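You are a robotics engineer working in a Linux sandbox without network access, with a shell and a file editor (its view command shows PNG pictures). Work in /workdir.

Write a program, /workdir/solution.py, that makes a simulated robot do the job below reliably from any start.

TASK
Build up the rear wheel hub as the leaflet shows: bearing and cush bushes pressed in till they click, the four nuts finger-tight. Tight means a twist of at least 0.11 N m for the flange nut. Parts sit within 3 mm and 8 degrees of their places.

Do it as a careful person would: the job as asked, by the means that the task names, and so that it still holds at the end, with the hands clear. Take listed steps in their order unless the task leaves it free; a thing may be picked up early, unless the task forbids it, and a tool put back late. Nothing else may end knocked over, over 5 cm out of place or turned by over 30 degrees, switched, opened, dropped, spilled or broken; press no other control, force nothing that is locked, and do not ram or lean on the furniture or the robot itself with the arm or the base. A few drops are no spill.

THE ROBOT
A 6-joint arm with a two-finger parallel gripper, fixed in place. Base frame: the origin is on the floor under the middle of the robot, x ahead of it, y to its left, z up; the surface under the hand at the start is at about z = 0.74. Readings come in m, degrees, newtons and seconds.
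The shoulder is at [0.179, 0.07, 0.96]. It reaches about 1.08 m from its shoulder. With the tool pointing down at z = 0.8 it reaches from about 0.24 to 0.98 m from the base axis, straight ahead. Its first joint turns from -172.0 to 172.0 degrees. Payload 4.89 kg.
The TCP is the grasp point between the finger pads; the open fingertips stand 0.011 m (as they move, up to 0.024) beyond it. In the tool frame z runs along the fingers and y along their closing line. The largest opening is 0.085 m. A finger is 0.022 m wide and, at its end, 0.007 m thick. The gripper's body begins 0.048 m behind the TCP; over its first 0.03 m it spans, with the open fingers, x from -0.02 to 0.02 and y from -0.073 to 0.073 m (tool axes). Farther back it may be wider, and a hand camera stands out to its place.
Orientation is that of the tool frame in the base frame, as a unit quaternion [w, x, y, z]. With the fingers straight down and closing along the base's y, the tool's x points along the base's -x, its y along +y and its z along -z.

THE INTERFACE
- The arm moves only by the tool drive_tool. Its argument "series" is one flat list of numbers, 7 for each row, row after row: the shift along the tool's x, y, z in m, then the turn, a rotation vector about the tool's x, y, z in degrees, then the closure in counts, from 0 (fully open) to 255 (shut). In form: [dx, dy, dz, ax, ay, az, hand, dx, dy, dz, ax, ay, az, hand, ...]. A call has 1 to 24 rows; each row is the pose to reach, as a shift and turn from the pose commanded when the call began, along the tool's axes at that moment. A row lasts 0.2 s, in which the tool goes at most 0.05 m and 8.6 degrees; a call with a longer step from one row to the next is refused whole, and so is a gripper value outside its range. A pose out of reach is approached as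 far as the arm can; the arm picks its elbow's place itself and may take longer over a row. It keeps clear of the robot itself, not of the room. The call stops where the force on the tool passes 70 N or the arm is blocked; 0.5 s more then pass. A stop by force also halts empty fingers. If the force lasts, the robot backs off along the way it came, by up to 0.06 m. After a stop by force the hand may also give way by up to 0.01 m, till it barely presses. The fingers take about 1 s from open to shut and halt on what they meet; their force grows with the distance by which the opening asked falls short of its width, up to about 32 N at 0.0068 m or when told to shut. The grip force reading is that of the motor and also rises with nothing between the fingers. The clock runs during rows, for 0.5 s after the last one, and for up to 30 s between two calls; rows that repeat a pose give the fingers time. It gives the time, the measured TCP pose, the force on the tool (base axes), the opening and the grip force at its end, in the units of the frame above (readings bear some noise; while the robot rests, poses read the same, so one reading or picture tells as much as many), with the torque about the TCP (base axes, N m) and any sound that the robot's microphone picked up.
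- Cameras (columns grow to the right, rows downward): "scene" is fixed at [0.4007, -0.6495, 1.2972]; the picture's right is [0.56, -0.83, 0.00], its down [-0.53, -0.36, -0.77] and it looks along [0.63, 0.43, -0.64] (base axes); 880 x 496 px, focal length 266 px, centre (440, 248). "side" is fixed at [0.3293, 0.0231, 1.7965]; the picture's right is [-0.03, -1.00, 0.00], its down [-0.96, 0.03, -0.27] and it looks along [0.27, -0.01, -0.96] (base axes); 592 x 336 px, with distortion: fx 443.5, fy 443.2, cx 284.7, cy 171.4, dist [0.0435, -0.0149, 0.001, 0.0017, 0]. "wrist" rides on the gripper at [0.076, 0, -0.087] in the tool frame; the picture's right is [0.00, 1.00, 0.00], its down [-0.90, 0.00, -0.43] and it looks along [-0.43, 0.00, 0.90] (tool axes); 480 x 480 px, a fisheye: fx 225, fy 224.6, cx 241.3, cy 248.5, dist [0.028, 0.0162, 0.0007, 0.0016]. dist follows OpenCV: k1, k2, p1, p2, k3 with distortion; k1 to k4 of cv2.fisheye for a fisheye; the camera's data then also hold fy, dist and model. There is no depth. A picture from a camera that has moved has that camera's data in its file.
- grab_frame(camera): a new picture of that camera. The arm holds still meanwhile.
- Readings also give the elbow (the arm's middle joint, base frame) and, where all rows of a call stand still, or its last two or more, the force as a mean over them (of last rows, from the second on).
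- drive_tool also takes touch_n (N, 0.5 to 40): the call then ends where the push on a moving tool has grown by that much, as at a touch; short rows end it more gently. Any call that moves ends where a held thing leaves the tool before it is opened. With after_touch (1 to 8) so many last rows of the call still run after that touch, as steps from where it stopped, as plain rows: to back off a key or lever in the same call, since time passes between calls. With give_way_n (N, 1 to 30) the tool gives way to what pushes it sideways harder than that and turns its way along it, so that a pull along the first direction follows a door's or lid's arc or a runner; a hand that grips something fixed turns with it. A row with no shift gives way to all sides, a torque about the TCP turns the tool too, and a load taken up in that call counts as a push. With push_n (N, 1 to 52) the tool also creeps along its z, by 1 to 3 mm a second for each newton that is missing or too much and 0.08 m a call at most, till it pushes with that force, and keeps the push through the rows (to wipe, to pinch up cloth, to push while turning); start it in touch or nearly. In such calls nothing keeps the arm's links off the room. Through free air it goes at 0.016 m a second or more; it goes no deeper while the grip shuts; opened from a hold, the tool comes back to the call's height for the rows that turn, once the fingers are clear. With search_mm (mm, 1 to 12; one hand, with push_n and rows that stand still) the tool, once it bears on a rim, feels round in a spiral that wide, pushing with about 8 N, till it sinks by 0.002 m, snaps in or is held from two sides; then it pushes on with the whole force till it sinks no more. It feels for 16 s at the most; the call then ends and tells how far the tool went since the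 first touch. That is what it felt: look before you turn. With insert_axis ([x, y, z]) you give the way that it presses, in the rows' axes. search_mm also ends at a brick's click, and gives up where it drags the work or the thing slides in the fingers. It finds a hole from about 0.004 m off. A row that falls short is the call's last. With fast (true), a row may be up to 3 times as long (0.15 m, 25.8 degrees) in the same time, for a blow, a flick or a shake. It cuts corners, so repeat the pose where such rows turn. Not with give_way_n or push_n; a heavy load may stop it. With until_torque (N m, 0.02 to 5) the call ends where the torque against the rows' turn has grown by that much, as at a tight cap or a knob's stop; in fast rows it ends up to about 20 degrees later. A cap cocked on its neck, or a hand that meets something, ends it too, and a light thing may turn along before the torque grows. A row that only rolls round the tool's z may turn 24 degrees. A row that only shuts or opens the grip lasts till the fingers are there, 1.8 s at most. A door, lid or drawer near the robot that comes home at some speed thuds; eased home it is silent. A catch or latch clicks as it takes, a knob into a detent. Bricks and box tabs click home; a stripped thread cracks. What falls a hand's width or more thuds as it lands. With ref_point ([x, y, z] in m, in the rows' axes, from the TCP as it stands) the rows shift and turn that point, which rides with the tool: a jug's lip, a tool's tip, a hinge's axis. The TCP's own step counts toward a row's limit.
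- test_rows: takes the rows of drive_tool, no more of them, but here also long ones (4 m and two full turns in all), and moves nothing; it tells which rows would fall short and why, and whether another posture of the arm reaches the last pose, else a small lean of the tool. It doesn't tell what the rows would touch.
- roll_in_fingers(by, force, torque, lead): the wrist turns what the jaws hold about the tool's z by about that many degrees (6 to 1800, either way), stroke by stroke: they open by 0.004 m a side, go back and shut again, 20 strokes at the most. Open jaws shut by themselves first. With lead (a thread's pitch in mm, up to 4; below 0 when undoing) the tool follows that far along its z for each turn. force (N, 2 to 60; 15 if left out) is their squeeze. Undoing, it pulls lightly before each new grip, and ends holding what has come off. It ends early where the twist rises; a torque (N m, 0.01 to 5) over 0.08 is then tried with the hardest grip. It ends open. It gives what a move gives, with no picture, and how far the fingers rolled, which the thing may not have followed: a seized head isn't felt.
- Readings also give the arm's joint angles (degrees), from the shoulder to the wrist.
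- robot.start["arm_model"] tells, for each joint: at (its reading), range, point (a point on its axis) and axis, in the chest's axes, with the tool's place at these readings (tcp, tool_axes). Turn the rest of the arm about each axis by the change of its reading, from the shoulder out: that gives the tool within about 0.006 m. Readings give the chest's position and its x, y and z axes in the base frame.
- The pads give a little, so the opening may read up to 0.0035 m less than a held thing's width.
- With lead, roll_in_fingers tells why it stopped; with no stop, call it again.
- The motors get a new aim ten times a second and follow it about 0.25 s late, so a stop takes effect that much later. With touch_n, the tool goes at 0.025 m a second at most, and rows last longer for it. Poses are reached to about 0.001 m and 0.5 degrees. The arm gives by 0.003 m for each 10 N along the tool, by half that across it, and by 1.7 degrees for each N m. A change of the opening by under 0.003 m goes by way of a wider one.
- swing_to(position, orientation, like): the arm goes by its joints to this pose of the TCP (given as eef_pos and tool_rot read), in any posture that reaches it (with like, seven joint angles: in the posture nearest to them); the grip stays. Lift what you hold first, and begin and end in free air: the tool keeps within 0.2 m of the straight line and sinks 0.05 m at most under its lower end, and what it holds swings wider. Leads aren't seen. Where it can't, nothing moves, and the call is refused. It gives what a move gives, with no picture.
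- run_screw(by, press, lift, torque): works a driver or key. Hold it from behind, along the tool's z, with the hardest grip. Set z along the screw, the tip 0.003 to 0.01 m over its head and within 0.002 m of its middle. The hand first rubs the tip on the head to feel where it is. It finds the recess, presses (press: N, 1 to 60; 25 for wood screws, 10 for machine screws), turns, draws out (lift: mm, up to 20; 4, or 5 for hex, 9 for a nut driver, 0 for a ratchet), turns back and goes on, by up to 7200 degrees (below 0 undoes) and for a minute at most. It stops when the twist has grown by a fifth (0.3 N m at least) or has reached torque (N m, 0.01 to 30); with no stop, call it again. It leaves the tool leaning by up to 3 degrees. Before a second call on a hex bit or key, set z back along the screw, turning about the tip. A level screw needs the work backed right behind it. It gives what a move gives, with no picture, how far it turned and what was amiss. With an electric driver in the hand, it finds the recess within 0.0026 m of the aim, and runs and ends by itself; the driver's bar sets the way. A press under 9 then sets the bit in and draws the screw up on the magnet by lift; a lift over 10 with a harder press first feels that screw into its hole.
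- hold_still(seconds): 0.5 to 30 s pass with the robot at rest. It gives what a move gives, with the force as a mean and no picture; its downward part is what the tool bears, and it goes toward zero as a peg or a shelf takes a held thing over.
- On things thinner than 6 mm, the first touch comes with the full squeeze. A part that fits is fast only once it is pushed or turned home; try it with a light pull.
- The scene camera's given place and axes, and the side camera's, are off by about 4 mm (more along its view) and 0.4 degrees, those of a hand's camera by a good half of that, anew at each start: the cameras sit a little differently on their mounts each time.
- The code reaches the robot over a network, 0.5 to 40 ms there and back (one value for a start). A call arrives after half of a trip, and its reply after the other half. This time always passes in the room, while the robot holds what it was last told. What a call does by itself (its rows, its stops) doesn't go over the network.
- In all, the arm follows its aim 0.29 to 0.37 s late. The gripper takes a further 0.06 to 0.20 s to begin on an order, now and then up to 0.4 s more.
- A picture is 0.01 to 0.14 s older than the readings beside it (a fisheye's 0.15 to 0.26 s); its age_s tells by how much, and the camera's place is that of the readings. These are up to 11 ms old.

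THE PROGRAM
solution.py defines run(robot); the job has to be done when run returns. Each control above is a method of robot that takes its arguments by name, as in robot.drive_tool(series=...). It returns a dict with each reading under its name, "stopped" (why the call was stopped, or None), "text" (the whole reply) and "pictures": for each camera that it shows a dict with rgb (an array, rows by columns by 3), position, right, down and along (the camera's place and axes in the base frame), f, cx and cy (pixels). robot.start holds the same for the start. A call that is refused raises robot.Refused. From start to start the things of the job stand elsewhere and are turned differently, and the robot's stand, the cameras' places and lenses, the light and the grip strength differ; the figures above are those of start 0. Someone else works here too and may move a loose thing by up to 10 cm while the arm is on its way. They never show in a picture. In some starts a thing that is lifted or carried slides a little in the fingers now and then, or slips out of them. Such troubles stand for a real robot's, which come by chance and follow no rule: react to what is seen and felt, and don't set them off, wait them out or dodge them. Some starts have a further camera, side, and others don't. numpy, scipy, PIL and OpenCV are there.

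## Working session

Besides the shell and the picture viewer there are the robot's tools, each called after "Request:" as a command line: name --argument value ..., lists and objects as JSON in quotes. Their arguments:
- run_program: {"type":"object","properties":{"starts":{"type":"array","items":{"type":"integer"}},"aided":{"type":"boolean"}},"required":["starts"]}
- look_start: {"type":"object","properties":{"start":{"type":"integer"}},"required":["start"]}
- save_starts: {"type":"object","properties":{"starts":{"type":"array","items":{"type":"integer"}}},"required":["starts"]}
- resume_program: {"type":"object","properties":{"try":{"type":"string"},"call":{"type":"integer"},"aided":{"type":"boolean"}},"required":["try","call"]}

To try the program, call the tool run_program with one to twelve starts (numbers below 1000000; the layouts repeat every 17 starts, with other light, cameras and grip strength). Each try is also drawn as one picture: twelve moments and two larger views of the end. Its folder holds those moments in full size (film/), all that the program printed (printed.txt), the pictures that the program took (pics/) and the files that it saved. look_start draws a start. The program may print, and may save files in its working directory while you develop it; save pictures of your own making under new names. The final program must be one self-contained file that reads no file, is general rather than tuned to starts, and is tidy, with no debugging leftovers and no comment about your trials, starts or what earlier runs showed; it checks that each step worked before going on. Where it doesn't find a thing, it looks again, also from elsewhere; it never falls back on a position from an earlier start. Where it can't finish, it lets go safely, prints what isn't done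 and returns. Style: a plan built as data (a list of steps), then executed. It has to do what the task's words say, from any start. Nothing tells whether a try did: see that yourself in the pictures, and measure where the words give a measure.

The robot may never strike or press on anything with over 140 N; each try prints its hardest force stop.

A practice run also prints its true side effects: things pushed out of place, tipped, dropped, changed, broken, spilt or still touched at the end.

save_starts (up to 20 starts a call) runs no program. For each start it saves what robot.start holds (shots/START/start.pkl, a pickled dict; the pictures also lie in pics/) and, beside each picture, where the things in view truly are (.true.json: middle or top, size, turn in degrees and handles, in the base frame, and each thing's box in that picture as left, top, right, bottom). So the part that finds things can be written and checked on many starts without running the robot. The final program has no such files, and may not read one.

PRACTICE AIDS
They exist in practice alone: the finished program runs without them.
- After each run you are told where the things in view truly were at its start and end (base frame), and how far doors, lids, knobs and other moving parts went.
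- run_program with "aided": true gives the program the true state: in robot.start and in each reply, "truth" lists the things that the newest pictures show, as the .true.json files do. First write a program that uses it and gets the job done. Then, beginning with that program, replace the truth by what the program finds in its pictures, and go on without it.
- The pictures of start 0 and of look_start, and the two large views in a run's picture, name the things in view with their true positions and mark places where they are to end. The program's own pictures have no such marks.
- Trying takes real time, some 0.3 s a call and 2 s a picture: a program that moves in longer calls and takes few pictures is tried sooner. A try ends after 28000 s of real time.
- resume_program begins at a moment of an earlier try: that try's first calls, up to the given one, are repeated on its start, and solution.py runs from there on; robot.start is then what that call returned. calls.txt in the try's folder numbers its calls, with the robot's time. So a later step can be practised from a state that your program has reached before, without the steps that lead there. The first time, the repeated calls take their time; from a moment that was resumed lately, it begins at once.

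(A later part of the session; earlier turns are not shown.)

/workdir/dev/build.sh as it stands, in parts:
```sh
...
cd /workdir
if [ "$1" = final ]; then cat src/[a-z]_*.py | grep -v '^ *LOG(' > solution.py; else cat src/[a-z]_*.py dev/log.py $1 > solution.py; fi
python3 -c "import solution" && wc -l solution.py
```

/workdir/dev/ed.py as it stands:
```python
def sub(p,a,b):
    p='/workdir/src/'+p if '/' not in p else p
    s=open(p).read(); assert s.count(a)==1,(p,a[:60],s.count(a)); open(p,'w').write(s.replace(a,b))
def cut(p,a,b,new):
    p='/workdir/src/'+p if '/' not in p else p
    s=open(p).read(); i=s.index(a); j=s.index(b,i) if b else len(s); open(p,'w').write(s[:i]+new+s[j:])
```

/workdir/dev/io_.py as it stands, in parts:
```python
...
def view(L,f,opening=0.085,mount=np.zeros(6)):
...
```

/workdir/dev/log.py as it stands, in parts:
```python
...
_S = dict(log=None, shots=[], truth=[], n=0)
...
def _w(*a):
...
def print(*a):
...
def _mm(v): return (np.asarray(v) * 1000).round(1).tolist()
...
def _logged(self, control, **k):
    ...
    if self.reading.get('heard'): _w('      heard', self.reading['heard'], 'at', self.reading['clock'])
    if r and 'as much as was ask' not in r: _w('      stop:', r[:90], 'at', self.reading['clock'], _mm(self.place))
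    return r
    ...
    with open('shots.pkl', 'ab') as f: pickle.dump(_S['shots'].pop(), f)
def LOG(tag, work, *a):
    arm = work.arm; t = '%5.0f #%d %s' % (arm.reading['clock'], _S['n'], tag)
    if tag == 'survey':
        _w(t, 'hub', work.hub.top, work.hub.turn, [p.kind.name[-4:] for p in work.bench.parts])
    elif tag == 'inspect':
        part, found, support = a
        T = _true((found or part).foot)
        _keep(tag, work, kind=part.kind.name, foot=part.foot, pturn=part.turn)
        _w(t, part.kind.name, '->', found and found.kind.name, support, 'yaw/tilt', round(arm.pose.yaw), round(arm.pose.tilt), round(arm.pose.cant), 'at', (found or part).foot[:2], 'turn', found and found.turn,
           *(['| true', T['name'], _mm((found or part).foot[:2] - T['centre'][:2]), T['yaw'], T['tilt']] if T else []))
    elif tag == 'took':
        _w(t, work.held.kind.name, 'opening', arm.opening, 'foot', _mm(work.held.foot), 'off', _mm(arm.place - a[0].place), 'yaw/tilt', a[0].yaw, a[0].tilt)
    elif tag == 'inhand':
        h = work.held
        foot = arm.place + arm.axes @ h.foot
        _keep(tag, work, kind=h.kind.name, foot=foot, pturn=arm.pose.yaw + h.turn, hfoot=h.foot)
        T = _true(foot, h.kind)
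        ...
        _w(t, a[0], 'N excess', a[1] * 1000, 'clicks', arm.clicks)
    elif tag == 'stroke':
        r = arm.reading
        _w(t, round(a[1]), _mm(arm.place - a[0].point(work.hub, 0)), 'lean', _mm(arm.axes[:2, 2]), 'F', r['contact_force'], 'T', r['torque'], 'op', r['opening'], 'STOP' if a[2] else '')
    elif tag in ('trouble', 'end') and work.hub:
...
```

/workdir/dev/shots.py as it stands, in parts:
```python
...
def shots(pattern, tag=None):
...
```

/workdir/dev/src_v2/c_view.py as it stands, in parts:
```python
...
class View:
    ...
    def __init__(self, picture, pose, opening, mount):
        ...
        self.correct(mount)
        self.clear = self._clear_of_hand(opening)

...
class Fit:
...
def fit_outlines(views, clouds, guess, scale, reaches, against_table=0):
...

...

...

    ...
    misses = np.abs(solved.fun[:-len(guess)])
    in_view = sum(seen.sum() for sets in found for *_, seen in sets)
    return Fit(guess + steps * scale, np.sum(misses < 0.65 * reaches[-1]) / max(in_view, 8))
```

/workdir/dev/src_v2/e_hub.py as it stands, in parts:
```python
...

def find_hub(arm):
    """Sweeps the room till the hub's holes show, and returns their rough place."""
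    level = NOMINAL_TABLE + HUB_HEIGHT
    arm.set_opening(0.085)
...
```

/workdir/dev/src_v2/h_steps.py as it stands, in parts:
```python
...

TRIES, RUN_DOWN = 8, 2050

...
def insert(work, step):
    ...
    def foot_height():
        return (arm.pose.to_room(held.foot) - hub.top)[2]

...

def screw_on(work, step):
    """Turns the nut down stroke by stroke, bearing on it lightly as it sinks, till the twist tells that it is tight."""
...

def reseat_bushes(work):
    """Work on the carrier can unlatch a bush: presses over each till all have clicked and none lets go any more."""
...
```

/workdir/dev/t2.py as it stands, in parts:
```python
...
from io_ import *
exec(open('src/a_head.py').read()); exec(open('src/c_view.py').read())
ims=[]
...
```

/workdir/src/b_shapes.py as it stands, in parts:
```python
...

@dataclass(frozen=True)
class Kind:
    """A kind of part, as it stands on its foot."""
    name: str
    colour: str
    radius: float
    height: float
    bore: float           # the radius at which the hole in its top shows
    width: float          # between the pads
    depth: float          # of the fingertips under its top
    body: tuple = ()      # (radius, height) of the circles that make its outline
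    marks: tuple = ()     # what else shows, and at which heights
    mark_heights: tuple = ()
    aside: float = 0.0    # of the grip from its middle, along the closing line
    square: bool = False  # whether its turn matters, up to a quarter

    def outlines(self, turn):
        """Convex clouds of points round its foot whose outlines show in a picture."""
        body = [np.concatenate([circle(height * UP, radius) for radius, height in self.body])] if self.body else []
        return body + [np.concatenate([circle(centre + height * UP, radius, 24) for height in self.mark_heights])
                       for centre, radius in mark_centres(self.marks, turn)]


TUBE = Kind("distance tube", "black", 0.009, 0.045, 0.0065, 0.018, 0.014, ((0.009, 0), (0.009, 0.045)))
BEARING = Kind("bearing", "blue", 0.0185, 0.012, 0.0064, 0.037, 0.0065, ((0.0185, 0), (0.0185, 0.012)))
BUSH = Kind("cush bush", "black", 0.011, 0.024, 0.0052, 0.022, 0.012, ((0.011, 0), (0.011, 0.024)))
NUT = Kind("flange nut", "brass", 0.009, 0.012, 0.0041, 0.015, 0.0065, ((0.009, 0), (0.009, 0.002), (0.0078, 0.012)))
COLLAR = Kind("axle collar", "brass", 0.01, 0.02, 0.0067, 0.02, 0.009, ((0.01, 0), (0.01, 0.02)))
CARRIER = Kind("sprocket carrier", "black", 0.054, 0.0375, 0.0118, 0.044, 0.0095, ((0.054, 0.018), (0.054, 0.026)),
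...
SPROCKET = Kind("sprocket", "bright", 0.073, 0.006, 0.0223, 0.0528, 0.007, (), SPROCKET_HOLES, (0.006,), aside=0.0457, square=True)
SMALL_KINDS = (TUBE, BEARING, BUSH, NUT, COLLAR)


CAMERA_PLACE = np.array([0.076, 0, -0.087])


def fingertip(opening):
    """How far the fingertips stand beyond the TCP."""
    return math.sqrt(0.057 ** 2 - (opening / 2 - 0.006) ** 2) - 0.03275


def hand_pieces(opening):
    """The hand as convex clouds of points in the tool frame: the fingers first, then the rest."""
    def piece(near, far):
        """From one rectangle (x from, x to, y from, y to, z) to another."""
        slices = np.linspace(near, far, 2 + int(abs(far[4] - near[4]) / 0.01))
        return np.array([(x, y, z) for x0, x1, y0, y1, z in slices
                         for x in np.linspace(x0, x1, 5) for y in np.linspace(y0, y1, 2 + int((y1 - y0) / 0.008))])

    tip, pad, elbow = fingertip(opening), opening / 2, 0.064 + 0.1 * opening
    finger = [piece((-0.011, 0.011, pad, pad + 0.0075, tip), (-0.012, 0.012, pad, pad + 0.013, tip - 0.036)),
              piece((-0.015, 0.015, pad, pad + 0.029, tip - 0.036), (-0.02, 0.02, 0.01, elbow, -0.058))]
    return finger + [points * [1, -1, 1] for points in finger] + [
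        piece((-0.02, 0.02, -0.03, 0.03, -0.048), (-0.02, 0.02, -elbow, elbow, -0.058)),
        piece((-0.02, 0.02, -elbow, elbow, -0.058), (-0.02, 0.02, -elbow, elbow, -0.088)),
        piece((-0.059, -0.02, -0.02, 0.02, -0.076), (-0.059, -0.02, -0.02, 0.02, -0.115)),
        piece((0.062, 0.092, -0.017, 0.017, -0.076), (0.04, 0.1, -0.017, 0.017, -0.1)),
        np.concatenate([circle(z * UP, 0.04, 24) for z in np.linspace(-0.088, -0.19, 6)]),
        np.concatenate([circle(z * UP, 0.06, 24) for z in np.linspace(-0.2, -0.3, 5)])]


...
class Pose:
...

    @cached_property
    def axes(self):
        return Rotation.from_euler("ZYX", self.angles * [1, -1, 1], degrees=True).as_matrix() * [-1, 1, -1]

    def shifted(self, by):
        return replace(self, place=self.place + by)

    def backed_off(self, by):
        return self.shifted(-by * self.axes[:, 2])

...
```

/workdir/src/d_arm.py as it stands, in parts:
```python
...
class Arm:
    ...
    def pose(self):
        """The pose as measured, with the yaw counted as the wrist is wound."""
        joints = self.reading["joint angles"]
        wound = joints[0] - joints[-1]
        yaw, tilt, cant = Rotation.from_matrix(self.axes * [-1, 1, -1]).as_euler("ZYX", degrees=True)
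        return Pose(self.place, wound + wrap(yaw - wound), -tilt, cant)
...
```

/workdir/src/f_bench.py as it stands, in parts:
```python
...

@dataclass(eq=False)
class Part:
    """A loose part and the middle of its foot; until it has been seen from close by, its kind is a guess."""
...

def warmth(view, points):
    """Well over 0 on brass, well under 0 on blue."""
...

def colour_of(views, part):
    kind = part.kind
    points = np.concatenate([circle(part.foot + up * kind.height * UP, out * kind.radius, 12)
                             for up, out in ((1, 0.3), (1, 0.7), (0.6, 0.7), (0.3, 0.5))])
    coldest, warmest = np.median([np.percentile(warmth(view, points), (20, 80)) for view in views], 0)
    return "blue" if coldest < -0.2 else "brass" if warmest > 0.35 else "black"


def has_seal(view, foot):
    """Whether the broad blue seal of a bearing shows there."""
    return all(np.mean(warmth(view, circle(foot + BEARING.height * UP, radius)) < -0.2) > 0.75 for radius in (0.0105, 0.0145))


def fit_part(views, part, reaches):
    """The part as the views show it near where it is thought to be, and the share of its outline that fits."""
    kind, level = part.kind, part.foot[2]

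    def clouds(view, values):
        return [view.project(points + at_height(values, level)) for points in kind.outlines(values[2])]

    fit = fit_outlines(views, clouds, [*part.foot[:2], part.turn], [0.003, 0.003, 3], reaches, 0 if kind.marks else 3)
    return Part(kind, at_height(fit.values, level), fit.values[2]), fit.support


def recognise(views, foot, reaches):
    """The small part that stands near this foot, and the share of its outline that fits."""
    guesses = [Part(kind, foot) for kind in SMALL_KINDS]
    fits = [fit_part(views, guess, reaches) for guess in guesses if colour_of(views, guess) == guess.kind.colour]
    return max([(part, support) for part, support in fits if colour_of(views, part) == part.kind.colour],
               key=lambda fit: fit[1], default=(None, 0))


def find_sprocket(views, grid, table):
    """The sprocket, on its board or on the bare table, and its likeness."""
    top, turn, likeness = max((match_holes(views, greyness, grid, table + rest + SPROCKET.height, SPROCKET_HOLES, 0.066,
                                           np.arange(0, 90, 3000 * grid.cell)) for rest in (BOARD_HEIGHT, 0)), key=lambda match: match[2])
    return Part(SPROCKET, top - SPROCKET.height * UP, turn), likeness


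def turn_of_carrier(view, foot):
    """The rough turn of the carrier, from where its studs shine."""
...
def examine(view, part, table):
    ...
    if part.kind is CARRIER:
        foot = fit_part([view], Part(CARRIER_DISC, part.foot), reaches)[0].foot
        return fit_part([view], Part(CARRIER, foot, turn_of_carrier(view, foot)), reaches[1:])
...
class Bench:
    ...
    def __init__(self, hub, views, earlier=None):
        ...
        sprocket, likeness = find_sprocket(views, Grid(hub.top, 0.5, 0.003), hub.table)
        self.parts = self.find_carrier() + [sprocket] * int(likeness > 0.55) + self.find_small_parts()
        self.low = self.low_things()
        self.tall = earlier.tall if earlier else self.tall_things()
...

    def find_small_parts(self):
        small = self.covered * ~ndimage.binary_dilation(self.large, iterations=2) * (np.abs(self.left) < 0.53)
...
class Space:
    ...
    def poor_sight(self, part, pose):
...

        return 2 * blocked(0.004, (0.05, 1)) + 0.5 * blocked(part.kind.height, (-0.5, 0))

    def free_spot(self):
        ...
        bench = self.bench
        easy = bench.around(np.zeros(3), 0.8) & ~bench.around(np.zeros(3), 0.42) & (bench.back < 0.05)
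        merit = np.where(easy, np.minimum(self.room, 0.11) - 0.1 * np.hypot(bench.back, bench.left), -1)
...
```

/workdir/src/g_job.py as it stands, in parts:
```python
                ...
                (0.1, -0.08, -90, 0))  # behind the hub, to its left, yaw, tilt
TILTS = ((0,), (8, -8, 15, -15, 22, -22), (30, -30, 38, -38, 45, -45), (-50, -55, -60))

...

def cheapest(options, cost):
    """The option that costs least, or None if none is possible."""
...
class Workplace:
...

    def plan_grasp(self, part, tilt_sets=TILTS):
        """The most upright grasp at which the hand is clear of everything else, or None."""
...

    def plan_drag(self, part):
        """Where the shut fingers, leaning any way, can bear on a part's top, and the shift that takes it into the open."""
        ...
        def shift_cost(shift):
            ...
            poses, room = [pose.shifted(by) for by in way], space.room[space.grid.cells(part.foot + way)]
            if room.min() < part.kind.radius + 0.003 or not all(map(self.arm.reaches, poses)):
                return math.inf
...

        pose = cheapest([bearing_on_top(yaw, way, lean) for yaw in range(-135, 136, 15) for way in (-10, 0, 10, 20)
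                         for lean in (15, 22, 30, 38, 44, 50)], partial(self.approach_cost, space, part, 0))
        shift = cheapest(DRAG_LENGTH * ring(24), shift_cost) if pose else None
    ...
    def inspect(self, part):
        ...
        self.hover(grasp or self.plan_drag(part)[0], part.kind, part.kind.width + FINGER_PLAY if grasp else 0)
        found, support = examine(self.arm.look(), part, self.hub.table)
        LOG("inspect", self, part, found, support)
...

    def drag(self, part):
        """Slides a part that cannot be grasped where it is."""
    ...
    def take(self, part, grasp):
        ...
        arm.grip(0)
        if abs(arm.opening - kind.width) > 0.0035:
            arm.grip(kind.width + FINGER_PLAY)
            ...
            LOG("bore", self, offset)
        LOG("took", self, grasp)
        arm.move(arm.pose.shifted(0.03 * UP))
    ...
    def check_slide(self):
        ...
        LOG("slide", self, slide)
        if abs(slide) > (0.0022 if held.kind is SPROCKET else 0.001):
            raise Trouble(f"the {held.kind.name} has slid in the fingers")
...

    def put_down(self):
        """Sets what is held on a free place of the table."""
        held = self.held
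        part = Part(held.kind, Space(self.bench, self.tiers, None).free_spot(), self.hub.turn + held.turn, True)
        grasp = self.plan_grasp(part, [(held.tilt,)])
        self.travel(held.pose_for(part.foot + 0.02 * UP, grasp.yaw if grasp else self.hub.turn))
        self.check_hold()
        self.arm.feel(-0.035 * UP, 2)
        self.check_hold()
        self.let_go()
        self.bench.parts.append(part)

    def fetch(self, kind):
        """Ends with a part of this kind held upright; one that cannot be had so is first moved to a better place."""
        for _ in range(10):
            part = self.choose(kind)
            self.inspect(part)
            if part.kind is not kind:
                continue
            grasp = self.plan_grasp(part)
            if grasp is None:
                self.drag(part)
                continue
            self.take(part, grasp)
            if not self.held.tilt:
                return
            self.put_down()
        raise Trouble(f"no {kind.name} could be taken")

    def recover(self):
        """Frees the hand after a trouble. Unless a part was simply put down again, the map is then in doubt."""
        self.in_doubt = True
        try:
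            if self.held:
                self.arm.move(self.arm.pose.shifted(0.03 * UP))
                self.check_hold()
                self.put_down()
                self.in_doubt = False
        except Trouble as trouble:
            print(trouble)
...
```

```bash
cd /workdir && python3 - <<'E'
import sys; sys.path.insert(0,'dev')
from ed import *
cut('b_shapes.py','    def outlines(self, turn):','TUBE = Kind','''    @cached_property
    def outlines(self):
        """Convex clouds of points round its foot whose outlines show in a picture."""
        body = [np.concatenate([circle(height * UP, radius) for radius, height in self.body])] if self.body else []
        return body + [np.concatenate([circle(centre + height * UP, radius, 24) for height in self.mark_heights])
                       for centre, radius in mark_centres(self.marks, 0)]


''')
sub('b_shapes.py','''SMALL_KINDS = (TUBE, BEARING, BUSH, NUT, COLLAR)

''','''SMALL_KINDS = (TUBE, BEARING, BUSH, NUT, COLLAR)
UPRIGHT, LYING, UPSIDE_DOWN = 0, 90, 180


@dataclass(eq=False)
class Part:
    """A loose part and the spot under its middle; if it lies, its foot points along its turn."""
    kind: Kind
    spot: np.ndarray
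    turn: float = 0.0
    lean: float = UPRIGHT
    known: bool = False   # whether it has been seen from close by

    @property
    def height(self):
        return 2 * self.kind.radius if self.lean == LYING else self.kind.height

    @property
    def spread(self):
        return math.hypot(self.kind.radius, self.kind.height / 2 * (self.lean == LYING))

    @property
    def middle(self):
        return self.spot + self.height / 2 * UP

    def to_room(self, points):
        """Where points are that are given round the foot of its kind."""
        return self.middle + Rotation.from_euler("ZY", (self.turn, -self.lean), degrees=True).apply(points - self.kind.height / 2 * UP)

''')
cut('c_view.py','        self.clear = self._clear_of_hand(opening)','    @cached_property\n    def tint','''        self.clear = cv2.circle(np.zeros(self.image.shape[:2], np.float32), tuple(int(c) for c in self.centre), 233, 1, -1)
        for points in hand_pieces(opening)[:6]:
            self.disregard(pose.to_room(points), 7)

    def correct(self, mount):
        place, axes = self.given
        self.place = place + axes @ mount[:3]
        self.axes = axes @ Rotation.from_rotvec(mount[3:]).as_matrix()

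    def disregard(self, points, border):
        """Counts what shows of this convex body as hidden."""
        outline = cv2.convexHull(self.project(points).astype(np.int32))
        cv2.polylines(cv2.fillConvexPoly(self.clear, outline, 0), [outline], True, 0, border)

''')
sub('e_hub.py','''

def find_hub(arm):''','''
    def solids(self, tiers):
        """Clouds of points round its plate, and round its body, which is given as tiers of (radius, height)."""
        plate = [self.spot(back, left, height) for back in np.linspace(-PLATE_HALF, PLATE_HALF, 9)
                 for left in np.linspace(-PLATE_HALF, PLATE_HALF, 9) for height in (0, PLATE_HEIGHT)]
        return plate, np.concatenate([circle(self.spot(0, 0, height), radius) for radius, height in tiers + [(tiers[0][0], 0)]])


def find_hub(arm):''')
cut('f_bench.py','@dataclass(eq=False)\nclass Part','def warmth','')
cut('f_bench.py','def colour_of','def find_sprocket','''def colour_of(views, part):
    points = part.to_room(np.concatenate([circle(up * part.kind.height * UP, out * part.kind.radius, 12)
                                          for up, out in ((1, 0.3), (1, 0.7), (0.6, 0.7), (0.3, 0.5))]))
    coldest, warmest = np.median([np.percentile(warmth(view, points), (20, 80)) for view in views], 0)
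    return "blue" if coldest < -0.2 else "brass" if warmest > 0.35 else "black"


def has_seal(view, spot):
    """Whether the broad blue seal of a bearing shows there."""
    return all(np.mean(warmth(view, circle(spot + BEARING.height * UP, radius)) < -0.2) > 0.75 for radius in (0.0105, 0.0145))


def fit_part(views, part, reaches):
    """The part as the views show it near where it is thought to be, and the share of its outline that fits."""
    def placed(values):
        return Part(part.kind, at_height(values, part.spot[2]), values[2], part.lean)

    def clouds(view, values):
        return [view.project(placed(values).to_room(points)) for points in part.kind.outlines]

    leeway = [0.003, 0.003, 15 if part.lean == LYING else 3 * part.kind.square]
    fit = fit_outlines(views, clouds, [*part.spot[:2], part.turn], leeway, reaches, 0 if part.kind.marks else 3)
    return placed(fit.values), fit.support


def recognise(views, spot, reaches):
    """The small part that stands or lies near this spot, and the share of its outline that fits."""
    def best_of(guesses):
        fits = [fit_part(views, guess, reaches) for guess in guesses if colour_of(views, guess) == guess.kind.colour]
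        return max([(part, support) for part, support in fits if colour_of(views, part) == part.kind.colour],
                   key=lambda fit: fit[1], default=(None, 0))

    standing = best_of(Part(kind, spot) for kind in SMALL_KINDS)
    if standing[1] > 0.85:
        return standing
    lying = best_of(Part(kind, spot, turn, LYING) for kind in (TUBE, BUSH, COLLAR, NUT)
                    for turn in range(0, 360 if kind is NUT else 180, 45))
    return lying if lying[1] > max(0.6, standing[1] + 0.12) else standing


''')
import re
for f in ('f_bench.py','g_job.py'):
    s=open('src/'+f).read()
    s=re.sub(r'\b(part|other|found|\[0\])\.foot\b',r'\1.spot',s).replace(')[0].foot',')[0].spot')
    open('src/'+f,'w').write(s)
s=open('src/f_bench.py').read()
s=re.sub(r'\bfoot\b','spot',s); open('src/f_bench.py','w').write(s)
sub('f_bench.py','self.around(part.spot, 1.3 * part.kind.radius + 0.004)','self.around(part.spot, 1.3 * part.spread + 0.004)')
sub('f_bench.py','(part.spot, part.kind.radius + 0.002, part.spot[2] - self.hub.table + part.kind.height + 0.004)','(part.spot, part.spread + 0.002, part.spot[2] - self.hub.table + part.height + 0.004)')
sub('f_bench.py','circle(part.spot + height * UP, part.kind.radius + 0.002, 8)','circle(part.spot + height * UP, part.spread + 0.002, 8)')
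sub('f_bench.py','''        return 2 * blocked(0.004, (0.05, 1)) + 0.5 * blocked(part.kind.height, (-0.5, 0))''','''        return blocked(0.004, (0.05, 1)) + 2 * blocked(part.height, (0.02, 1)) + 1.5 * blocked(part.height, (-0.5, 0))''')
sub('f_bench.py','''        self.parts = self.find_carrier() + [sprocket] * int(likeness > 0.55) + self.find_small_parts()
''','''        found = self.find_carrier() + [sprocket] * int(likeness > 0.55) + self.find_small_parts()
        known = [part for part in earlier.parts if part.known] if earlier else []
        self.parts = [next((old for old in known if apart(old.spot, new.spot) < 0.004), new) for new in found]
''')
sub('f_bench.py','bench.around(np.zeros(3), 0.8) & ~bench','bench.around(np.zeros(3), 0.75) & ~bench')

cut('g_job.py','@dataclass\nclass Held','def cheapest','''@dataclass
class Held:
    """A part in the fingers: its middle in the tool frame, its turn less the tool's yaw, and the tilt that holds it upright."""
    kind: Kind
    middle: np.ndarray
    turn: float
    tilt: float
    shown: float = 0.0    # the offset of its bore in the picture, as it was taken

    def pose_for(self, foot, yaw, tilt=0):
        pose = Pose(foot + self.kind.height / 2 * UP, yaw, tilt)
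        return pose.shifted(-pose.axes @ self.middle)

    def point(self, pose, share):
        """The point of its axis at this share of its height, with the hand upright at this pose."""
        return pose.to_room(self.middle) + (share - 0.5) * self.kind.height * UP

    def offset_in(self, view):
        return bore_offset(view, self.kind, self.point(view.pose, 1))


def upright_tilt(part, grasp):
    """The tilt at which the hand holds a part upright once it has taken it; only a nut's two ends differ."""
    foot_ahead = abs(wrap(grasp.yaw - part.turn)) < 90 if part.kind is NUT else grasp.tilt >= 0
    return wrap(grasp.tilt - (part.lean if foot_ahead else -part.lean))


''')
sub('g_job.py','''[yaw for foot, yaw in self.failures if apart(foot, part.spot) < 0.02]''','''[yaw for spot, yaw in self.failures if apart(spot, part.spot) < 0.02]''')
cut('g_job.py','    def plan_grasp','    def plan_drag','''    def plan_grasp(self, part, righting=False):
        """The most upright grasp at which the hand is clear of everything else, or None.

        With righting, a grasp comes first from which a fallen part can be turned up by a quarter.
        """
        kind, space, lying = part.kind, Space(self.bench, self.tiers, part), part.lean == LYING
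        line = part.to_room((kind.height - kind.depth) * UP) if lying else part.spot + (kind.height - kind.depth) * UP
        line[2] = max(line[2], self.hub.table + 0.001 + 0.008 * lying)
        yaws = part.turn + np.arange(-540, 541, 180 if lying else 90) if lying or kind.square else bearing_of(line) + np.arange(-180, 181, 8)

        def grasps(tilts):
            poses = [Pose(line, yaw, tilt) for yaw in yaws for tilt in tilts]
            return [pose.shifted(pose.axes @ [0 if lying else -0.011 * math.sin(math.radians(pose.tilt)), kind.aside, -fingertip(kind.width)])
                    for pose in poses]

        choices = [grasps(tilts) for tilts in TILTS]
        if righting and part.lean:
            choices.insert(0, [pose for pose in grasps((42, -48)) if abs(upright_tilt(part, pose)) < part.lean])
        cost = partial(self.approach_cost, space, part, kind.width + FINGER_PLAY)
        return next(filter(None, (cheapest(poses, cost) for poses in choices)), None)

''')
sub('g_job.py','top, facing = part.spot + part.kind.height * UP,','top, facing = part.spot + part.height * UP,')
sub('g_job.py','room.min() < part.kind.radius + 0.003','room.min() < part.spread + 0.003')
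sub('g_job.py','''for yaw in range(-135, 136, 15) for way in (-10, 0, 10, 20)
                         for lean in (15, 22, 30, 38, 44, 50)]''','''for yaw in range(-135, 136, 15) for way in range(-30, 31, 10)
                         for lean in (15, 22, 30, 38, 44, 50, 55)]''')
cut('g_job.py','        found, support = examine(self.arm.look()','    def drag','''        view = self.arm.look()
        for solid in self.hub.solids(self.tiers):
            view.disregard(solid, 3)
        found, support = examine(view, part, self.hub.table)
        LOG("inspect", self, part, found, support)
        if support < 0.6:
            self.fail_at(part, f"the {part.kind.name} is not where it was seen")
        lean = UPSIDE_DOWN if part.lean == UPSIDE_DOWN and found.lean == UPRIGHT else found.lean
        part.kind, part.spot, part.turn, part.lean, part.known = found.kind, found.spot, found.turn, lean, True

''')
cut('g_job.py','''        if abs(arm.opening - kind.width) > 0.0035:''','        LOG("took"','''        missed = not -0.0035 < arm.opening - kind.width < 0.004
        by_flange = kind is NUT and part.lean == UPRIGHT and arm.opening > 0.0167
        if missed or by_flange:
            arm.grip(kind.width + FINGER_PLAY)
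            arm.move(self.hover_over(grasp, kind))
            if missed:
                self.fail_at(part, f"the fingers missed the {kind.name}")
            part.lean = UPSIDE_DOWN
            return
        middle = (part.middle - arm.place) @ arm.axes * [1, 0, 1] - [0, kind.aside, 0]
        held = self.held = Held(kind, middle, part.turn - arm.pose.yaw, upright_tilt(part, grasp))
        self.bench.parts.remove(part)
        if not held.tilt:
            offset = held.offset_in(arm.look())
            held.shown = offset if kind.square else 0.0
            held.middle[0] += offset - held.shown
            LOG("bore", self, offset)
''')
sub('g_job.py','(0.0022 if held.kind is SPROCKET else 0.001)','(0.0022 if held.kind.square else 0.0013)')
cut('g_job.py','    def put_down','    def recover','''    def put_down(self):
        """Sets what is held on a free place of the table, as nearly upright as the hand can tilt."""
        arm, held, space = self.arm, self.held, Space(self.bench, self.tiers, None)
        lean = next(lean for lean in (UPRIGHT, LYING, -LYING, UPSIDE_DOWN) if -61 < wrap(held.tilt + lean) < 46)
        spot, tilt, back = space.free_spot(), wrap(held.tilt + lean), 180 * (lean < 0)

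        def cost(pose):
            if not arm.reaches(pose):
                return math.inf
            crowding = space.crowding([arm.cloud(each, held.kind.width + 0.01) for each in (pose, pose.backed_off(0.035))])
            return min(crowding, 9) + abs(wrap(pose.yaw + back - bearing_of(spot))) / 200

        pose = cheapest([held.pose_for(spot + 0.008 * UP, bearing_of(spot) + yaw, tilt) for yaw in range(-165, 166, 15)], cost)
        self.travel(pose.shifted(0.012 * UP))
        self.check_hold()
        arm.feel(-0.046 * UP, 2)
        self.check_hold()
        self.let_go()
        self.bench.parts.append(Part(held.kind, spot, pose.yaw + back + held.turn * held.kind.square, abs(lean), True))

    def fetch(self, kind):
        """Ends with a part of this kind held upright; one that cannot be had so is first set up at a better place."""
        for _ in range(12):
            part = self.choose(kind)
            self.inspect(part)
            if part.kind is not kind:
                continue
            grasp = self.plan_grasp(part, righting=True)
            if grasp is None:
                self.drag(part)
                continue
            self.take(part, grasp)
            if self.held and not self.held.tilt:
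                return
            if self.held:
                self.put_down()
        raise Trouble(f"no {kind.name} could be taken")

''')
sub('h_steps.py','(arm.pose.to_room(held.foot) - hub.top)[2]','(held.point(arm.pose, 0) - hub.top)[2]')
s=open('dev/log.py').read()
s=s.replace('(found or part).foot','(found or part).spot').replace('foot=part.foot','foot=part.spot, lean=part.lean').replace('_mm(work.held.foot)','_mm(work.held.middle), work.held.tilt').replace('arm.place + arm.axes @ h.foot','h.point(arm.pose, 0)').replace('hfoot=h.foot','hfoot=h.middle').replace("found and found.turn,","found and found.turn, found and found.lean,").replace("[p.kind.name[-4:] for p in work.bench.parts]","' '.join(p.kind.name[-4:] + '_' * (p.lean == 90) for p in work.bench.parts)")
open('dev/log.py','w').write(s)
for f in ('t11','t12','t13','t14'):
    s=open(f'dev/{f}.py').read().replace('.foot','.spot'); open(f'dev/{f}.py','w').write(s)
E
grep -n "foot" src/f_bench.py src/g_job.py; dev/build.sh
cat > dev/t15.py <<'E'
from t12 import *
# replay close inspections with the present code
for pat in sys.argv[1:]:
  for s in shots(pat,'inspect'):
    K={k.name:k for k in (*L.SMALL_KINDS,L.CARRIER,L.SPROCKET)}
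    hub=L.Hub(s['top'],s['turn']); v=sview(L,s)
    for solid in hub.solids([(0.069, 0.08), (0.056, 0.09)]): v.disregard(solid,3)
    t=time.time(); f,sup=L.examine(v,L.Part(K[s['kind']],s['foot'],s['pturn']),hub.table)
    T=min([t for t in s['truth']],key=lambda t:L.apart(t['centre'],s['foot']),default=None)
    err=(f.spot[:2]-T['centre'][:2])*1000 if f and T else np.array([99,99])
    if sup<0.8 or abs(err).max()>1.2 or f.lean or (T and f.kind.name[-4:]!=T['name'][-4:]): print(s['run'],s['clock'],s['kind'],'->',f and f.kind.name,f and f.lean,round(sup,2),'yaw',round(s['yaw']),round(s['tilt']),T and T['name'],err.round(1),'%.1fs'%(time.time()-t))
E
cd dev; python3 t15.py '027*' '022*'
```

```text
src/g_job.py:20:    def pose_for(self, foot, yaw, tilt=0):
src/g_job.py:21:        pose = Pose(foot + self.kind.height / 2 * UP, yaw, tilt)
src/g_job.py:34:    foot_ahead = abs(wrap(grasp.yaw - part.turn)) < 90 if part.kind is NUT else grasp.tilt >= 0
src/g_job.py:35:    return wrap(grasp.tilt - (part.lean if foot_ahead else -part.lean))
1362 solution.py
027_start78 134.5 bearing -> bearing 0 0.79 yaw -50 0 wheel bearing [ 0.8 -0.8] 0.2s
027_start79 82.2 distance tube -> distance tube 0 0.68 yaw -120 0 distance tube [-0.5  1. ] 0.5s
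027_start79 121.1 distance tube -> distance tube 0 0.9 yaw 60 0 distance tube [ 0.  -1.3] 0.2s
027_start79 155.3 distance tube -> cush bush 90 0.86 yaw -130 0 distance tube [-1.4 -1.5] 0.6s
027_start79 193.9 distance tube -> distance tube 0 0.89 yaw 60 0 distance tube [-0.3 -1.7] 0.2s
027_start79 235.7 distance tube -> cush bush 90 0.86 yaw -120 0 distance tube [-2.7 -2.5] 0.6s
027_start79 279.6 cush bush -> cush bush 0 0.89 yaw -7 10 cush bush [-1.5 -0.2] 0.2s
027_start79 363.4 distance tube -> cush bush 90 0.8 yaw -110 0 distance tube [-3.7 -2.6] 0.5s
022_start53 244.2 sprocket carrier -> sprocket carrier 0 0.64 yaw 0 0 sprocket carrier [-0.6  0. ] 0.2s
022_start55 103.9 bearing -> bearing 0 0.77 yaw -50 0 wheel bearing [ 0.3 -0.5] 0.3s
022_start55 541.0 axle collar -> flange nut 0 0.78 yaw 20 -8 flange nut [0.2 0.6] 0.8s
022_start55 674.7 axle collar -> flange nut 0 0.67 yaw -50 0 flange nut [-0.6  0.5] 0.8s
022_start62 81.6 distance tube -> cush bush 0 0.67 yaw -110 0 distance tube [ 1.9 -2.5] 0.6s
022_start62 115.5 distance tube -> distance tube 0 1.0 yaw 70 0 distance tube [-0.7 -1.5] 0.2s
022_start62 172.5 distance tube -> distance tube 0 1.0 yaw 40 0 distance tube [-1.2 -1.1] 0.2s
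022_start62 254.7 bearing -> None None 0 yaw 40 8 blue-ringed bright gear [99 99] 0.5s
022_start62 288.2 bearing -> None None 0 yaw -10 22 blue-ringed dark gear [99 99] 0.4s
022_start62 346.0 bearing -> None None 0 yaw -10 8 blue-ringed bright gear [99 99] 0.5s
022_start62 363.6 bearing -> None None 0 yaw -10 8 blue-ringed bright gear [99 99] 0.4s
022_start64 186.9 cush bush -> cush bush 0 0.8 yaw -40 15 cush bush [-0.8 -0.1] 0.6s
022_start64 261.1 sprocket carrier -> sprocket carrier 0 0.74 yaw 0 0 sprocket carrier [0.1 0.6] 0.2s
022_start64 317.5 flange nut -> flange nut 0 0.93 yaw -40 0 flange nut [-1.2  1.8] 0.2s
```

```bash
cd /workdir/dev; python3 t11.py 027_start78 027_start79 022_start61 022_start62 022_start52
```

```text
027_start78 21s |  nut>llar |  nut>llar |  nut@-38 | extra ring-0.53 ring-0.45
027_start79 24s | llar@-15 | DRAG bearing [132. -10. -43.] [-0.068 -0.018] 3s | DRAG cush bush [ 8. 11. 11.] [ 0.018 -0.068] 9s |  nut>llar |  nut@15 | extra ring-0.52 ring-0.44 llar-0.44
022_start61 23s |  nut>llar |  nut>llar |  nut>llar |  nut>llar |  nut@38 | extra ring-0.52 ring-0.44 llar-0.44
022_start62 20s | DRAG bearing [132.   0. -50.] [-0.068 -0.018] 3s | DRAG cush bush [ 8. 11. 11.] [ 0.018 -0.068] 9s |  nut>llar |  nut@15 |  nut>llar | extra ring-0.53 ring-0.45  nut-0.45
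022_start52 17s | extra ring-0.52 ring-0.44
```

```bash
cd /workdir && python3 - <<'E'
import sys; sys.path.insert(0,'dev')
from ed import *
sub('c_view.py','''    in_view = sum(seen.sum() for sets in found for *_, seen in sets)
    return Fit(guess + steps * scale, np.sum(misses < 0.65 * reaches[-1]) / max(in_view, 8))''','''    in_view = np.concatenate([seen for sets in found for *_, seen in sets])
    return Fit(guess + steps * scale, np.sum(misses < 0.65 * reaches[-1]) / max(in_view.sum(), in_view.size / 2))''')
sub('f_bench.py','def recognise(views, spot, reaches):','def recognise(views, spot, reaches, may_lie):')
sub('f_bench.py','if standing[1] > 0.85:','if standing[1] > 0.9 or not may_lie:')
sub('f_bench.py','recognise([view], part.spot, reaches)','recognise([view], part.spot, reaches, part.lean == LYING)')
sub('f_bench.py','recognise(views, spot, (4, 2, 1.3))','recognise(views, spot, (4, 2, 1.3), may_lie)')
sub('f_bench.py','def find_small_parts(self):','def find_small_parts(self, may_lie):')
sub('f_bench.py','self.find_small_parts()','self.find_small_parts(may_lie=bool(earlier))')
sub('g_job.py','''        def grasps(tilts):
            poses = [Pose(line, yaw, tilt) for yaw in yaws for tilt in tilts]
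            return [pose.shifted(pose.axes @ [0 if lying else -0.011 * math.sin(math.radians(pose.tilt)), kind.aside, -fingertip(kind.width)])
                    for pose in poses]

        choices = [grasps(tilts) for tilts in TILTS]
''','''        def grasp(yaw, tilt, offset):
            pose = Pose(line, yaw, tilt)
            offset -= 0 if lying else 0.011 * math.sin(math.radians(tilt))
            return pose.shifted(pose.axes @ [offset, kind.aside, -fingertip(kind.width)])

        def grasps(tilts, offsets=(0,)):
            return [grasp(yaw, tilt, offset) for yaw in yaws for tilt in tilts for offset in offsets]

        choices = [grasps(*choice) for choice in GRASPS]
''')
sub('g_job.py','TILTS = ((0,), (8, -8, 15, -15, 22, -22), (30, -30, 38, -38, 45, -45), (-50, -55, -60))','''GRASPS = (((0,), (0,)), ((0,), (0.006, -0.006)), ((8, -8, 15, -15, 22, -22), (0,)), ((30, -30, 38, -38, 45, -45), (0,)),
          ((-50, -55, -60), (0,)))  # tilts, and offsets along the tool's x, from the best to the worst''')
sub('g_job.py','if self.held and not self.held.tilt:','if self.held and not self.held.tilt and abs(self.held.middle[0]) < 0.004:')
sub('g_job.py','if support < 0.6:','if support < (0.5 if part.kind.square else 0.6):')
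E
dev/build.sh; cd dev; python3 t11.py 027_start79 022_start62; cat > t16.py <<'E'
from t12 import *
K={k.name:k for k in (*L.SMALL_KINDS,L.CARRIER,L.SPROCKET)}
rng=np.random.default_rng(0)
for s in shots('02[27]*','inspect'):
    k=K[s['kind']]
    if not k.square: continue
    hub=L.Hub(s['top'],s['turn']); v=sview(L,s)
    for solid in hub.solids([(0.069, 0.08), (0.056, 0.09)]): v.disregard(solid,3)
    out=[]
    for d in (0,0.01,0.02,0.03,0.05,0.08):
        f,sup=L.examine(v,L.Part(k,s['foot']+d*L.heading(rng.uniform(0,360)),s['pturn']),hub.table)
        T=min([t for t in s['truth']],key=lambda t:L.apart(t['centre'],s['foot'])+('board' in t['name']),default=None)
        out.append('%.2f/%.1f/%.1f'%(sup,L.apart(f.spot,T['centre'])*1000,L.wrap(f.turn-T['yaw'],90)))
    print(s['run'],k.name[-7:],*out)
E
python3 t16.py
```

```text
1366 solution.py
027_start79 11s | DRAG bearing [132. -10. -43.] [-0.068 -0.018] 3s |  nut>llar |  nut@15 | extra ring-0.52 ring-0.44 llar-0.44
022_start62 9s | DRAG bearing [132.   0. -50.] [-0.068 -0.018] 3s | DRAG cush bush [ 8. 11. 11.] [ 0.018 -0.068] 10s |  nut>llar |  nut@15 |  nut>llar | extra ring-0.53 ring-0.45  nut-0.45
022_start53 carrier 0.64/0.6/-0.2 0.63/0.5/-0.2 0.64/0.6/-0.2 0.64/1.1/-0.3 0.09/52.3/42.3 0.16/78.2/11.0
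022_start53 procket 1.00/0.1/0.1 1.00/0.1/0.1 1.00/0.1/0.1 1.00/0.1/0.1 1.00/0.1/0.1 1.00/0.1/0.1
022_start54 carrier 0.87/0.4/0.4 0.88/0.4/0.4 0.86/0.5/0.4 0.22/17.4/-29.5 0.21/58.6/3.4 0.11/79.8/37.0
022_start54 carrier 0.82/0.6/0.1 0.82/0.6/0.1 0.82/0.6/0.1 0.82/0.6/0.1 0.30/9.9/9.0 0.23/71.5/20.8
022_start54 carrier 0.83/0.3/-0.1 0.83/0.3/-0.1 0.83/0.3/-0.1 0.83/0.3/-0.1 0.25/29.4/-37.3 0.15/79.0/10.1
022_start54 procket 0.98/0.6/-0.6 0.98/0.6/-0.6 0.98/0.6/-0.6 0.98/0.6/-0.6 0.98/0.6/-0.6 0.98/0.6/-0.6
022_start55 carrier 0.93/0.8/0.5 0.93/0.8/0.6 0.93/0.8/0.6 0.93/0.8/0.5 0.21/41.5/2.0 0.04/78.0/23.1
022_start55 procket 0.90/0.8/-0.0 0.91/0.8/-0.0 0.90/0.8/-0.0 0.91/0.8/-0.0 0.90/0.8/-0.0 0.39/1.0/43.2
022_start61 carrier 0.86/0.3/-0.4 0.86/0.3/-0.4 0.86/0.3/-0.4 0.85/0.4/-0.4 0.26/48.6/-21.2 0.21/75.6/40.8
022_start61 procket 0.99/0.8/-0.3 0.99/0.8/-0.3 0.99/0.8/-0.3 1.00/0.8/-0.3 1.00/0.8/-0.3 0.99/0.8/-0.3
022_start64 carrier 0.74/0.7/0.5 0.74/0.7/0.5 0.74/0.7/0.5 0.34/8.9/-12.6 0.28/13.7/-16.5 0.07/79.8/10.1
022_start64 procket 1.00/0.2/-0.0 1.00/0.2/-0.0 1.00/0.2/-0.0 1.00/0.2/-0.0 1.00/0.2/-0.0 1.00/0.2/-0.0
022_start66 carrier 0.88/0.4/0.4 0.89/0.4/0.4 0.88/0.4/0.4 0.85/0.4/0.4 0.21/48.6/32.2 0.16/76.4/21.0
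022_start66 procket 0.99/0.4/-0.2 0.99/0.4/-0.2 0.99/0.4/-0.2 0.99/0.4/-0.2 0.99/0.4/-0.2 0.99/0.4/-0.2
027_start78 carrier 0.86/0.3/-0.4 0.86/0.3/-0.4 0.86/0.3/-0.4 0.86/0.3/-0.4 0.20/25.3/34.0 0.20/78.3/38.8
027_start78 carrier 0.86/0.8/-0.3 0.86/0.8/-0.3 0.88/0.8/-0.2 0.14/18.5/3.6 0.29/40.9/-12.0 0.15/83.6/34.7
027_start78 procket 1.00/0.2/-0.3 1.00/0.2/-0.3 1.00/0.2/-0.2 1.00/0.2/-0.3 1.00/0.2/-0.2 0.31/5.3/-0.6
```

```bash
cd /workdir && cat > solution.py <<'E'
def run(robot):
    r=robot.start
    def roll(a,rows=2,**k):
        r=robot.drive_tool(series=[0,0,0,0,0,a,255]*rows,**k)
        print(a,r['joint angles'][-1],r['torque'],r['contact_force'],r['opening'],r.get('heard'),r['stopped'])
        return r
    print(r['joint angles'],r['torque'])
    for i in range(22):
        r=roll(3)
        if abs(r['torque'][2])>0.3: break
    for i in range(2): r=robot.hold_still(seconds=1); print(r['torque'])
    for i in range(6): r=roll(-2)
    for i in range(5): r=roll(2)
    print(r['text'])
E
```

```text
(no output)
```

Request:
resume_program --try "027_start78" --call 321

```text
start 78: the program ran to its end; ended at 569 s after 28 calls; force stops 0; side effects: rh nut0 is still touched; picture: runs/028_start78/film.png
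truly, at the start (base frame, m): distance tube middle [0.519, -0.534, 0.762], turned 45.0 degrees; sprocket carrier middle [0.358, -0.861, 0.761], turned -120.0 degrees; bright drive sprocket middle [0.662, -0.496, 0.757], turned -135.0 degrees; axle collar middle [0.108, -0.867, 0.75], turned -174.0 degrees; wheel bearing middle [0.241, -0.736, 0.746], turned 20.0 degrees; cush bush middle [0.469, -0.787, 0.752], turned -83.0 degrees; cush bush middle [0.253, -0.65, 0.752], turned 136.0 degrees; cush bush middle [0.4, -0.503, 0.752], turned -43.0 degrees; cush bush middle [0.335, -0.701, 0.752], turned -165.0 degrees; flange nut middle [0.596, -0.668, 0.746], turned -128.0 degrees; flange nut middle [0.57, -0.713, 0.746], turned 29.0 degrees; flange nut middle [0.745, -0.585, 0.746], turned -107.0 degrees; flange nut middle [0.802, -0.655, 0.746], turned 100.0 degrees
truly, at the end (base frame, m): distance tube middle [0.452, -0.622, 0.793], turned -27.0 degrees; sprocket carrier middle [0.453, -0.622, 0.833], turned -136.0 degrees; bright drive sprocket middle [0.453, -0.623, 0.841], turned -135.0 degrees; axle collar middle [0.108, -0.867, 0.75], turned -174.0 degrees; wheel bearing middle [0.453, -0.622, 0.822], turned 26.0 degrees; cush bush middle [0.479, -0.596, 0.818], turned -76.0 degrees; cush bush middle [0.426, -0.648, 0.818], turned 138.0 degrees; cush bush middle [0.479, -0.648, 0.818], turned -43.0 degrees; cush bush middle [0.426, -0.596, 0.818], turned 165.0 degrees; flange nut middle [0.41, -0.622, 0.85], turned -122.0 degrees; flange nut middle [0.496, -0.623, 0.85], turned 48.0 degrees; flange nut middle [0.745, -0.585, 0.746], turned -107.0 degrees; flange nut middle [0.802, -0.655, 0.746], turned 100.0 degrees; hub leaflet middle [0.633, -0.843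, 0.873], turned -136.0 degrees; sprocket board middle [0.662, -0.496, 0.747], turned -135.0 degrees; blue-ringed bright gear middle [0.131, -0.93, 0.748], turned -135.0 degrees
[-71.5, 36.7, 0.0, 81.2, 118.0, 89.9, 38.5] [0.07, 0.06, 0.01]
3 41.5 [0.04, 0.03, 0.03] [-0.5, 0.4, 4.9] 0.013 None None
3 44.6 [0.08, 0.06, 0.0] [1.1, -1.7, 4.2] 0.013 None None
3 47.5 [0.01, 0.03, 0.01] [-0.6, 0.7, 4.5] 0.013 None None
3 50.5 [0.01, 0.03, 0.01] [-0.2, 1.2, 4.3] 0.013 None None
3 53.4 [0.0, 0.01, 0.04] [-0.2, 1.1, 5.2] 0.013 None None
3 56.3 [-0.01, 0.05, 0.06] [-1.1, 1.0, 4.7] 0.013 None None
3 59.5 [0.01, -0.02, 0.07] [0.4, -0.9, 2.3] 0.013 None None
3 62.3 [0.05, 0.0, 0.09] [0.1, 3.1, 5.8] 0.013 None None
3 65.5 [0.04, 0.02, 0.1] [-0.4, 1.0, 4.3] 0.013 None None
3 68.4 [0.07, 0.04, 0.13] [-2.7, 2.6, 4.9] 0.013 None None
3 71.2 [0.05, -0.01, 0.14] [-3.3, 1.5, 3.9] 0.013 None None
3 74.4 [0.06, 0.03, 0.14] [0.6, 0.1, 2.5] 0.013 None None
3 77.0 [0.07, 0.0, 0.28] [-1.7, -0.3, 2.6] 0.013 None None
3 80.0 [0.03, 0.03, 0.25] [-1.1, 0.2, 1.6] 0.013 None None
3 82.9 [0.01, 0.02, 0.32] [-1.3, 4.0, 4.6] 0.0131 None None
[0.04, 0.04, 0.17]
[0.1, 0.03, 0.12]
-2 81.7 [0.0, 0.02, -0.1] [-3.0, 1.8, 3.6] 0.0126 None None
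-2 80.1 [0.03, 0.02, -0.19] [0.1, 0.0, 3.3] 0.0131 None None
-2 78.0 [0.0, 0.01, -0.18] [-2.3, 2.0, 5.0] 0.0131 None None
-2 76.0 [-0.02, -0.02, -0.19] [0.0, 0.3, 2.7] 0.0131 None None
-2 74.1 [-0.01, 0.03, -0.16] [0.8, -0.4, 3.3] 0.0131 None None
-2 72.0 [0.04, -0.02, -0.11] [0.4, -0.7, 5.7] 0.0131 None None
2 73.3 [-0.04, 0.01, 0.05] [1.2, 1.7, 5.2] 0.0127 None None
2 75.2 [-0.01, 0.03, 0.18] [-0.4, 0.2, 5.2] 0.0127 None None
2 77.0 [-0.04, 0.05, 0.17] [-2.6, 2.0, 4.6] 0.0127 None None
2 78.9 [-0.03, -0.01, 0.21] [-2.7, 2.2, 4.5] 0.0135 None None
2 81.1 [0.0, 0.06, 0.24] [-2.7, 1.2, 4.0] 0.0135 None None
clock: 568.9
eef_pos: [0.4098, -0.6222, 0.8757]
tool_rot: [-0.003, 0.972, 0.237, -0.001]
contact_force: [-2.7, 1.2, 4.0]
torque: [0.0, 0.06, 0.24]
opening: 0.0135
grasp_force: 40.0
joint angles: [-71.4, 36.9, 0.0, 80.7, 117.2, 90.1, 81.1]
elbow: [0.149, -0.2418, 1.298]
joints allow a turn about the tool's z of: [90.0, -250.0]
chest position: [0.0002, 0.0002, 0.9601]
chest axes: [[1.0, 0.0, 0.0001], [0.0, 1.0, -0.0001], [-0.0001, 0.0001, 1.0]]
```

```bash
cd /workdir && python3 - <<'E'
import sys; sys.path.insert(0,'dev')
from ed import *
sub('h_steps.py','TRIES, RUN_DOWN = 8, 2050','TRIES, RUN_DOWN, FINGER_TIGHT, BEARING_DOWN = 8, 2080, 0.19, 0.0012')
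cut('h_steps.py','def screw_on','def reseat_bushes','''def roll(arm, by, sink=0.0):
    """Rolls the hand, following the thread when it tightens; returns how far it got."""
    before, angles = arm.wrist, np.linspace(0, by, math.ceil(abs(by) / 23.9) + 1)[1:]
    arm.drive([(0, 0, sink + THREAD_PITCH * max(angle, 0) / 360, 0, 0, angle) for angle in angles], until_torque=0.3)
    return arm.wrist - before


def screw_on(work, step):
    """Runs the nut down stroke by stroke, bearing on it lightly, then turns it in small steps till the twist is enough."""
    arm = work.arm
    work.held, turned, twist, sink = None, 0.0, 0.0, BEARING_DOWN
    for _ in range(70):
        if arm.wrist > 155:
            arm.grip(0.024)
            roll(arm, -140 - arm.wrist, -BEARING_DOWN)
            arm.grip(0.0115 if turned < RUN_DOWN - 300 else 0)
            sink = BEARING_DOWN
            LOG("regrip", work, arm.opening, arm.reading["grasp_force"])
            if arm.opening < 0.012:
                raise Trouble("it has come off its stud")
        stroke = max(RUN_DOWN - turned, np.clip((FINGER_TIGHT + 0.02 - twist) / 0.008, 3, 18))
        turned += roll(arm, min(stroke, 160 - arm.wrist), sink)
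        twist, sink = arm.reading["torque"][2], 0
        LOG("stroke", work, step, turned, twist >= FINGER_TIGHT)
        if twist >= FINGER_TIGHT:
            break
    arm.grip(0.024)
    arm.move(arm.pose.backed_off(0.035))
    if twist < FINGER_TIGHT:
        raise Stuck("it does not get tight")
    if turned < RUN_DOWN and press(work, step.point(work.hub, step.seated), 2) > 0.001:
        raise Stuck("it has jammed on its stud")


''')
sub('d_arm.py','''    @property
    def pose(self):''','''    @property
    def wrist(self):
        return self.reading["joint angles"][-1]

    @property
    def pose(self):''')
sub('d_arm.py','''        joints = self.reading["joint angles"]
        wound = joints[0] - joints[-1]
''','''        wound = self.reading["joint angles"][0] - self.wrist
''')
sub('g_job.py','''            part = self.choose(kind)
            self.inspect(part)
            if part.kind is not kind:
''','''            part = self.choose(kind)
            expected = part.spot
            self.inspect(part)
            if part.kind is not kind or apart(part.spot, expected) > 0.012:
''')
s=open('dev/log.py').read()
s=s.replace("    elif tag == 'stroke':\n        r = arm.reading\n","    elif tag == 'stroke':\n        r = arm.reading\n")
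s=s.replace("    if r and 'as much as was ask' not in r:","    if r and 'left the tool' in r and _S.get('work'): _drop(_S['work'])\n    if r and 'as much as was ask' not in r:")
s=s.replace("def LOG(tag, work, *a):\n","def _drop(work):\n    _w('      DROP', work.held and work.held.kind.name, 'offsets', _mm(work.hub.offsets(work.arm.place)), 'height', _mm(work.arm.place[2] - work.hub.table))\ndef LOG(tag, work, *a):\n    _S['work'] = work\n")
open('dev/log.py','w').write(s)
E
dev/build.sh
cat > dev/sum.py <<'E'
import glob,sys,re
for d in sorted(glob.glob('/workdir/runs/%s*'%sys.argv[1]),key=lambda d:int(d.split('start')[1])):
    try: L=open(d+'/log.txt').read().splitlines()
    except OSError: print(d,'no log'); continue
    n=int(d.split('start')[1]); tw=[l.split('T [')[1].split(']')[0].split(', ')[2]+'@'+l.split('stroke ')[1].split()[0] for l in L if l.rstrip().endswith('STOP')]
    print('==',n,'layout',n%17,'pops',sum(l.count('pop') for l in L if 'heard' in l),'twists',*tw,'|',L[-1][:150])
    for i,l in enumerate(L):
        if re.search('PRINT|DROP|drag|stop:|thud|crack| trouble .*\(',l): print('    ',i+1,l[:210])
E
```

```text
1369 solution.py
```

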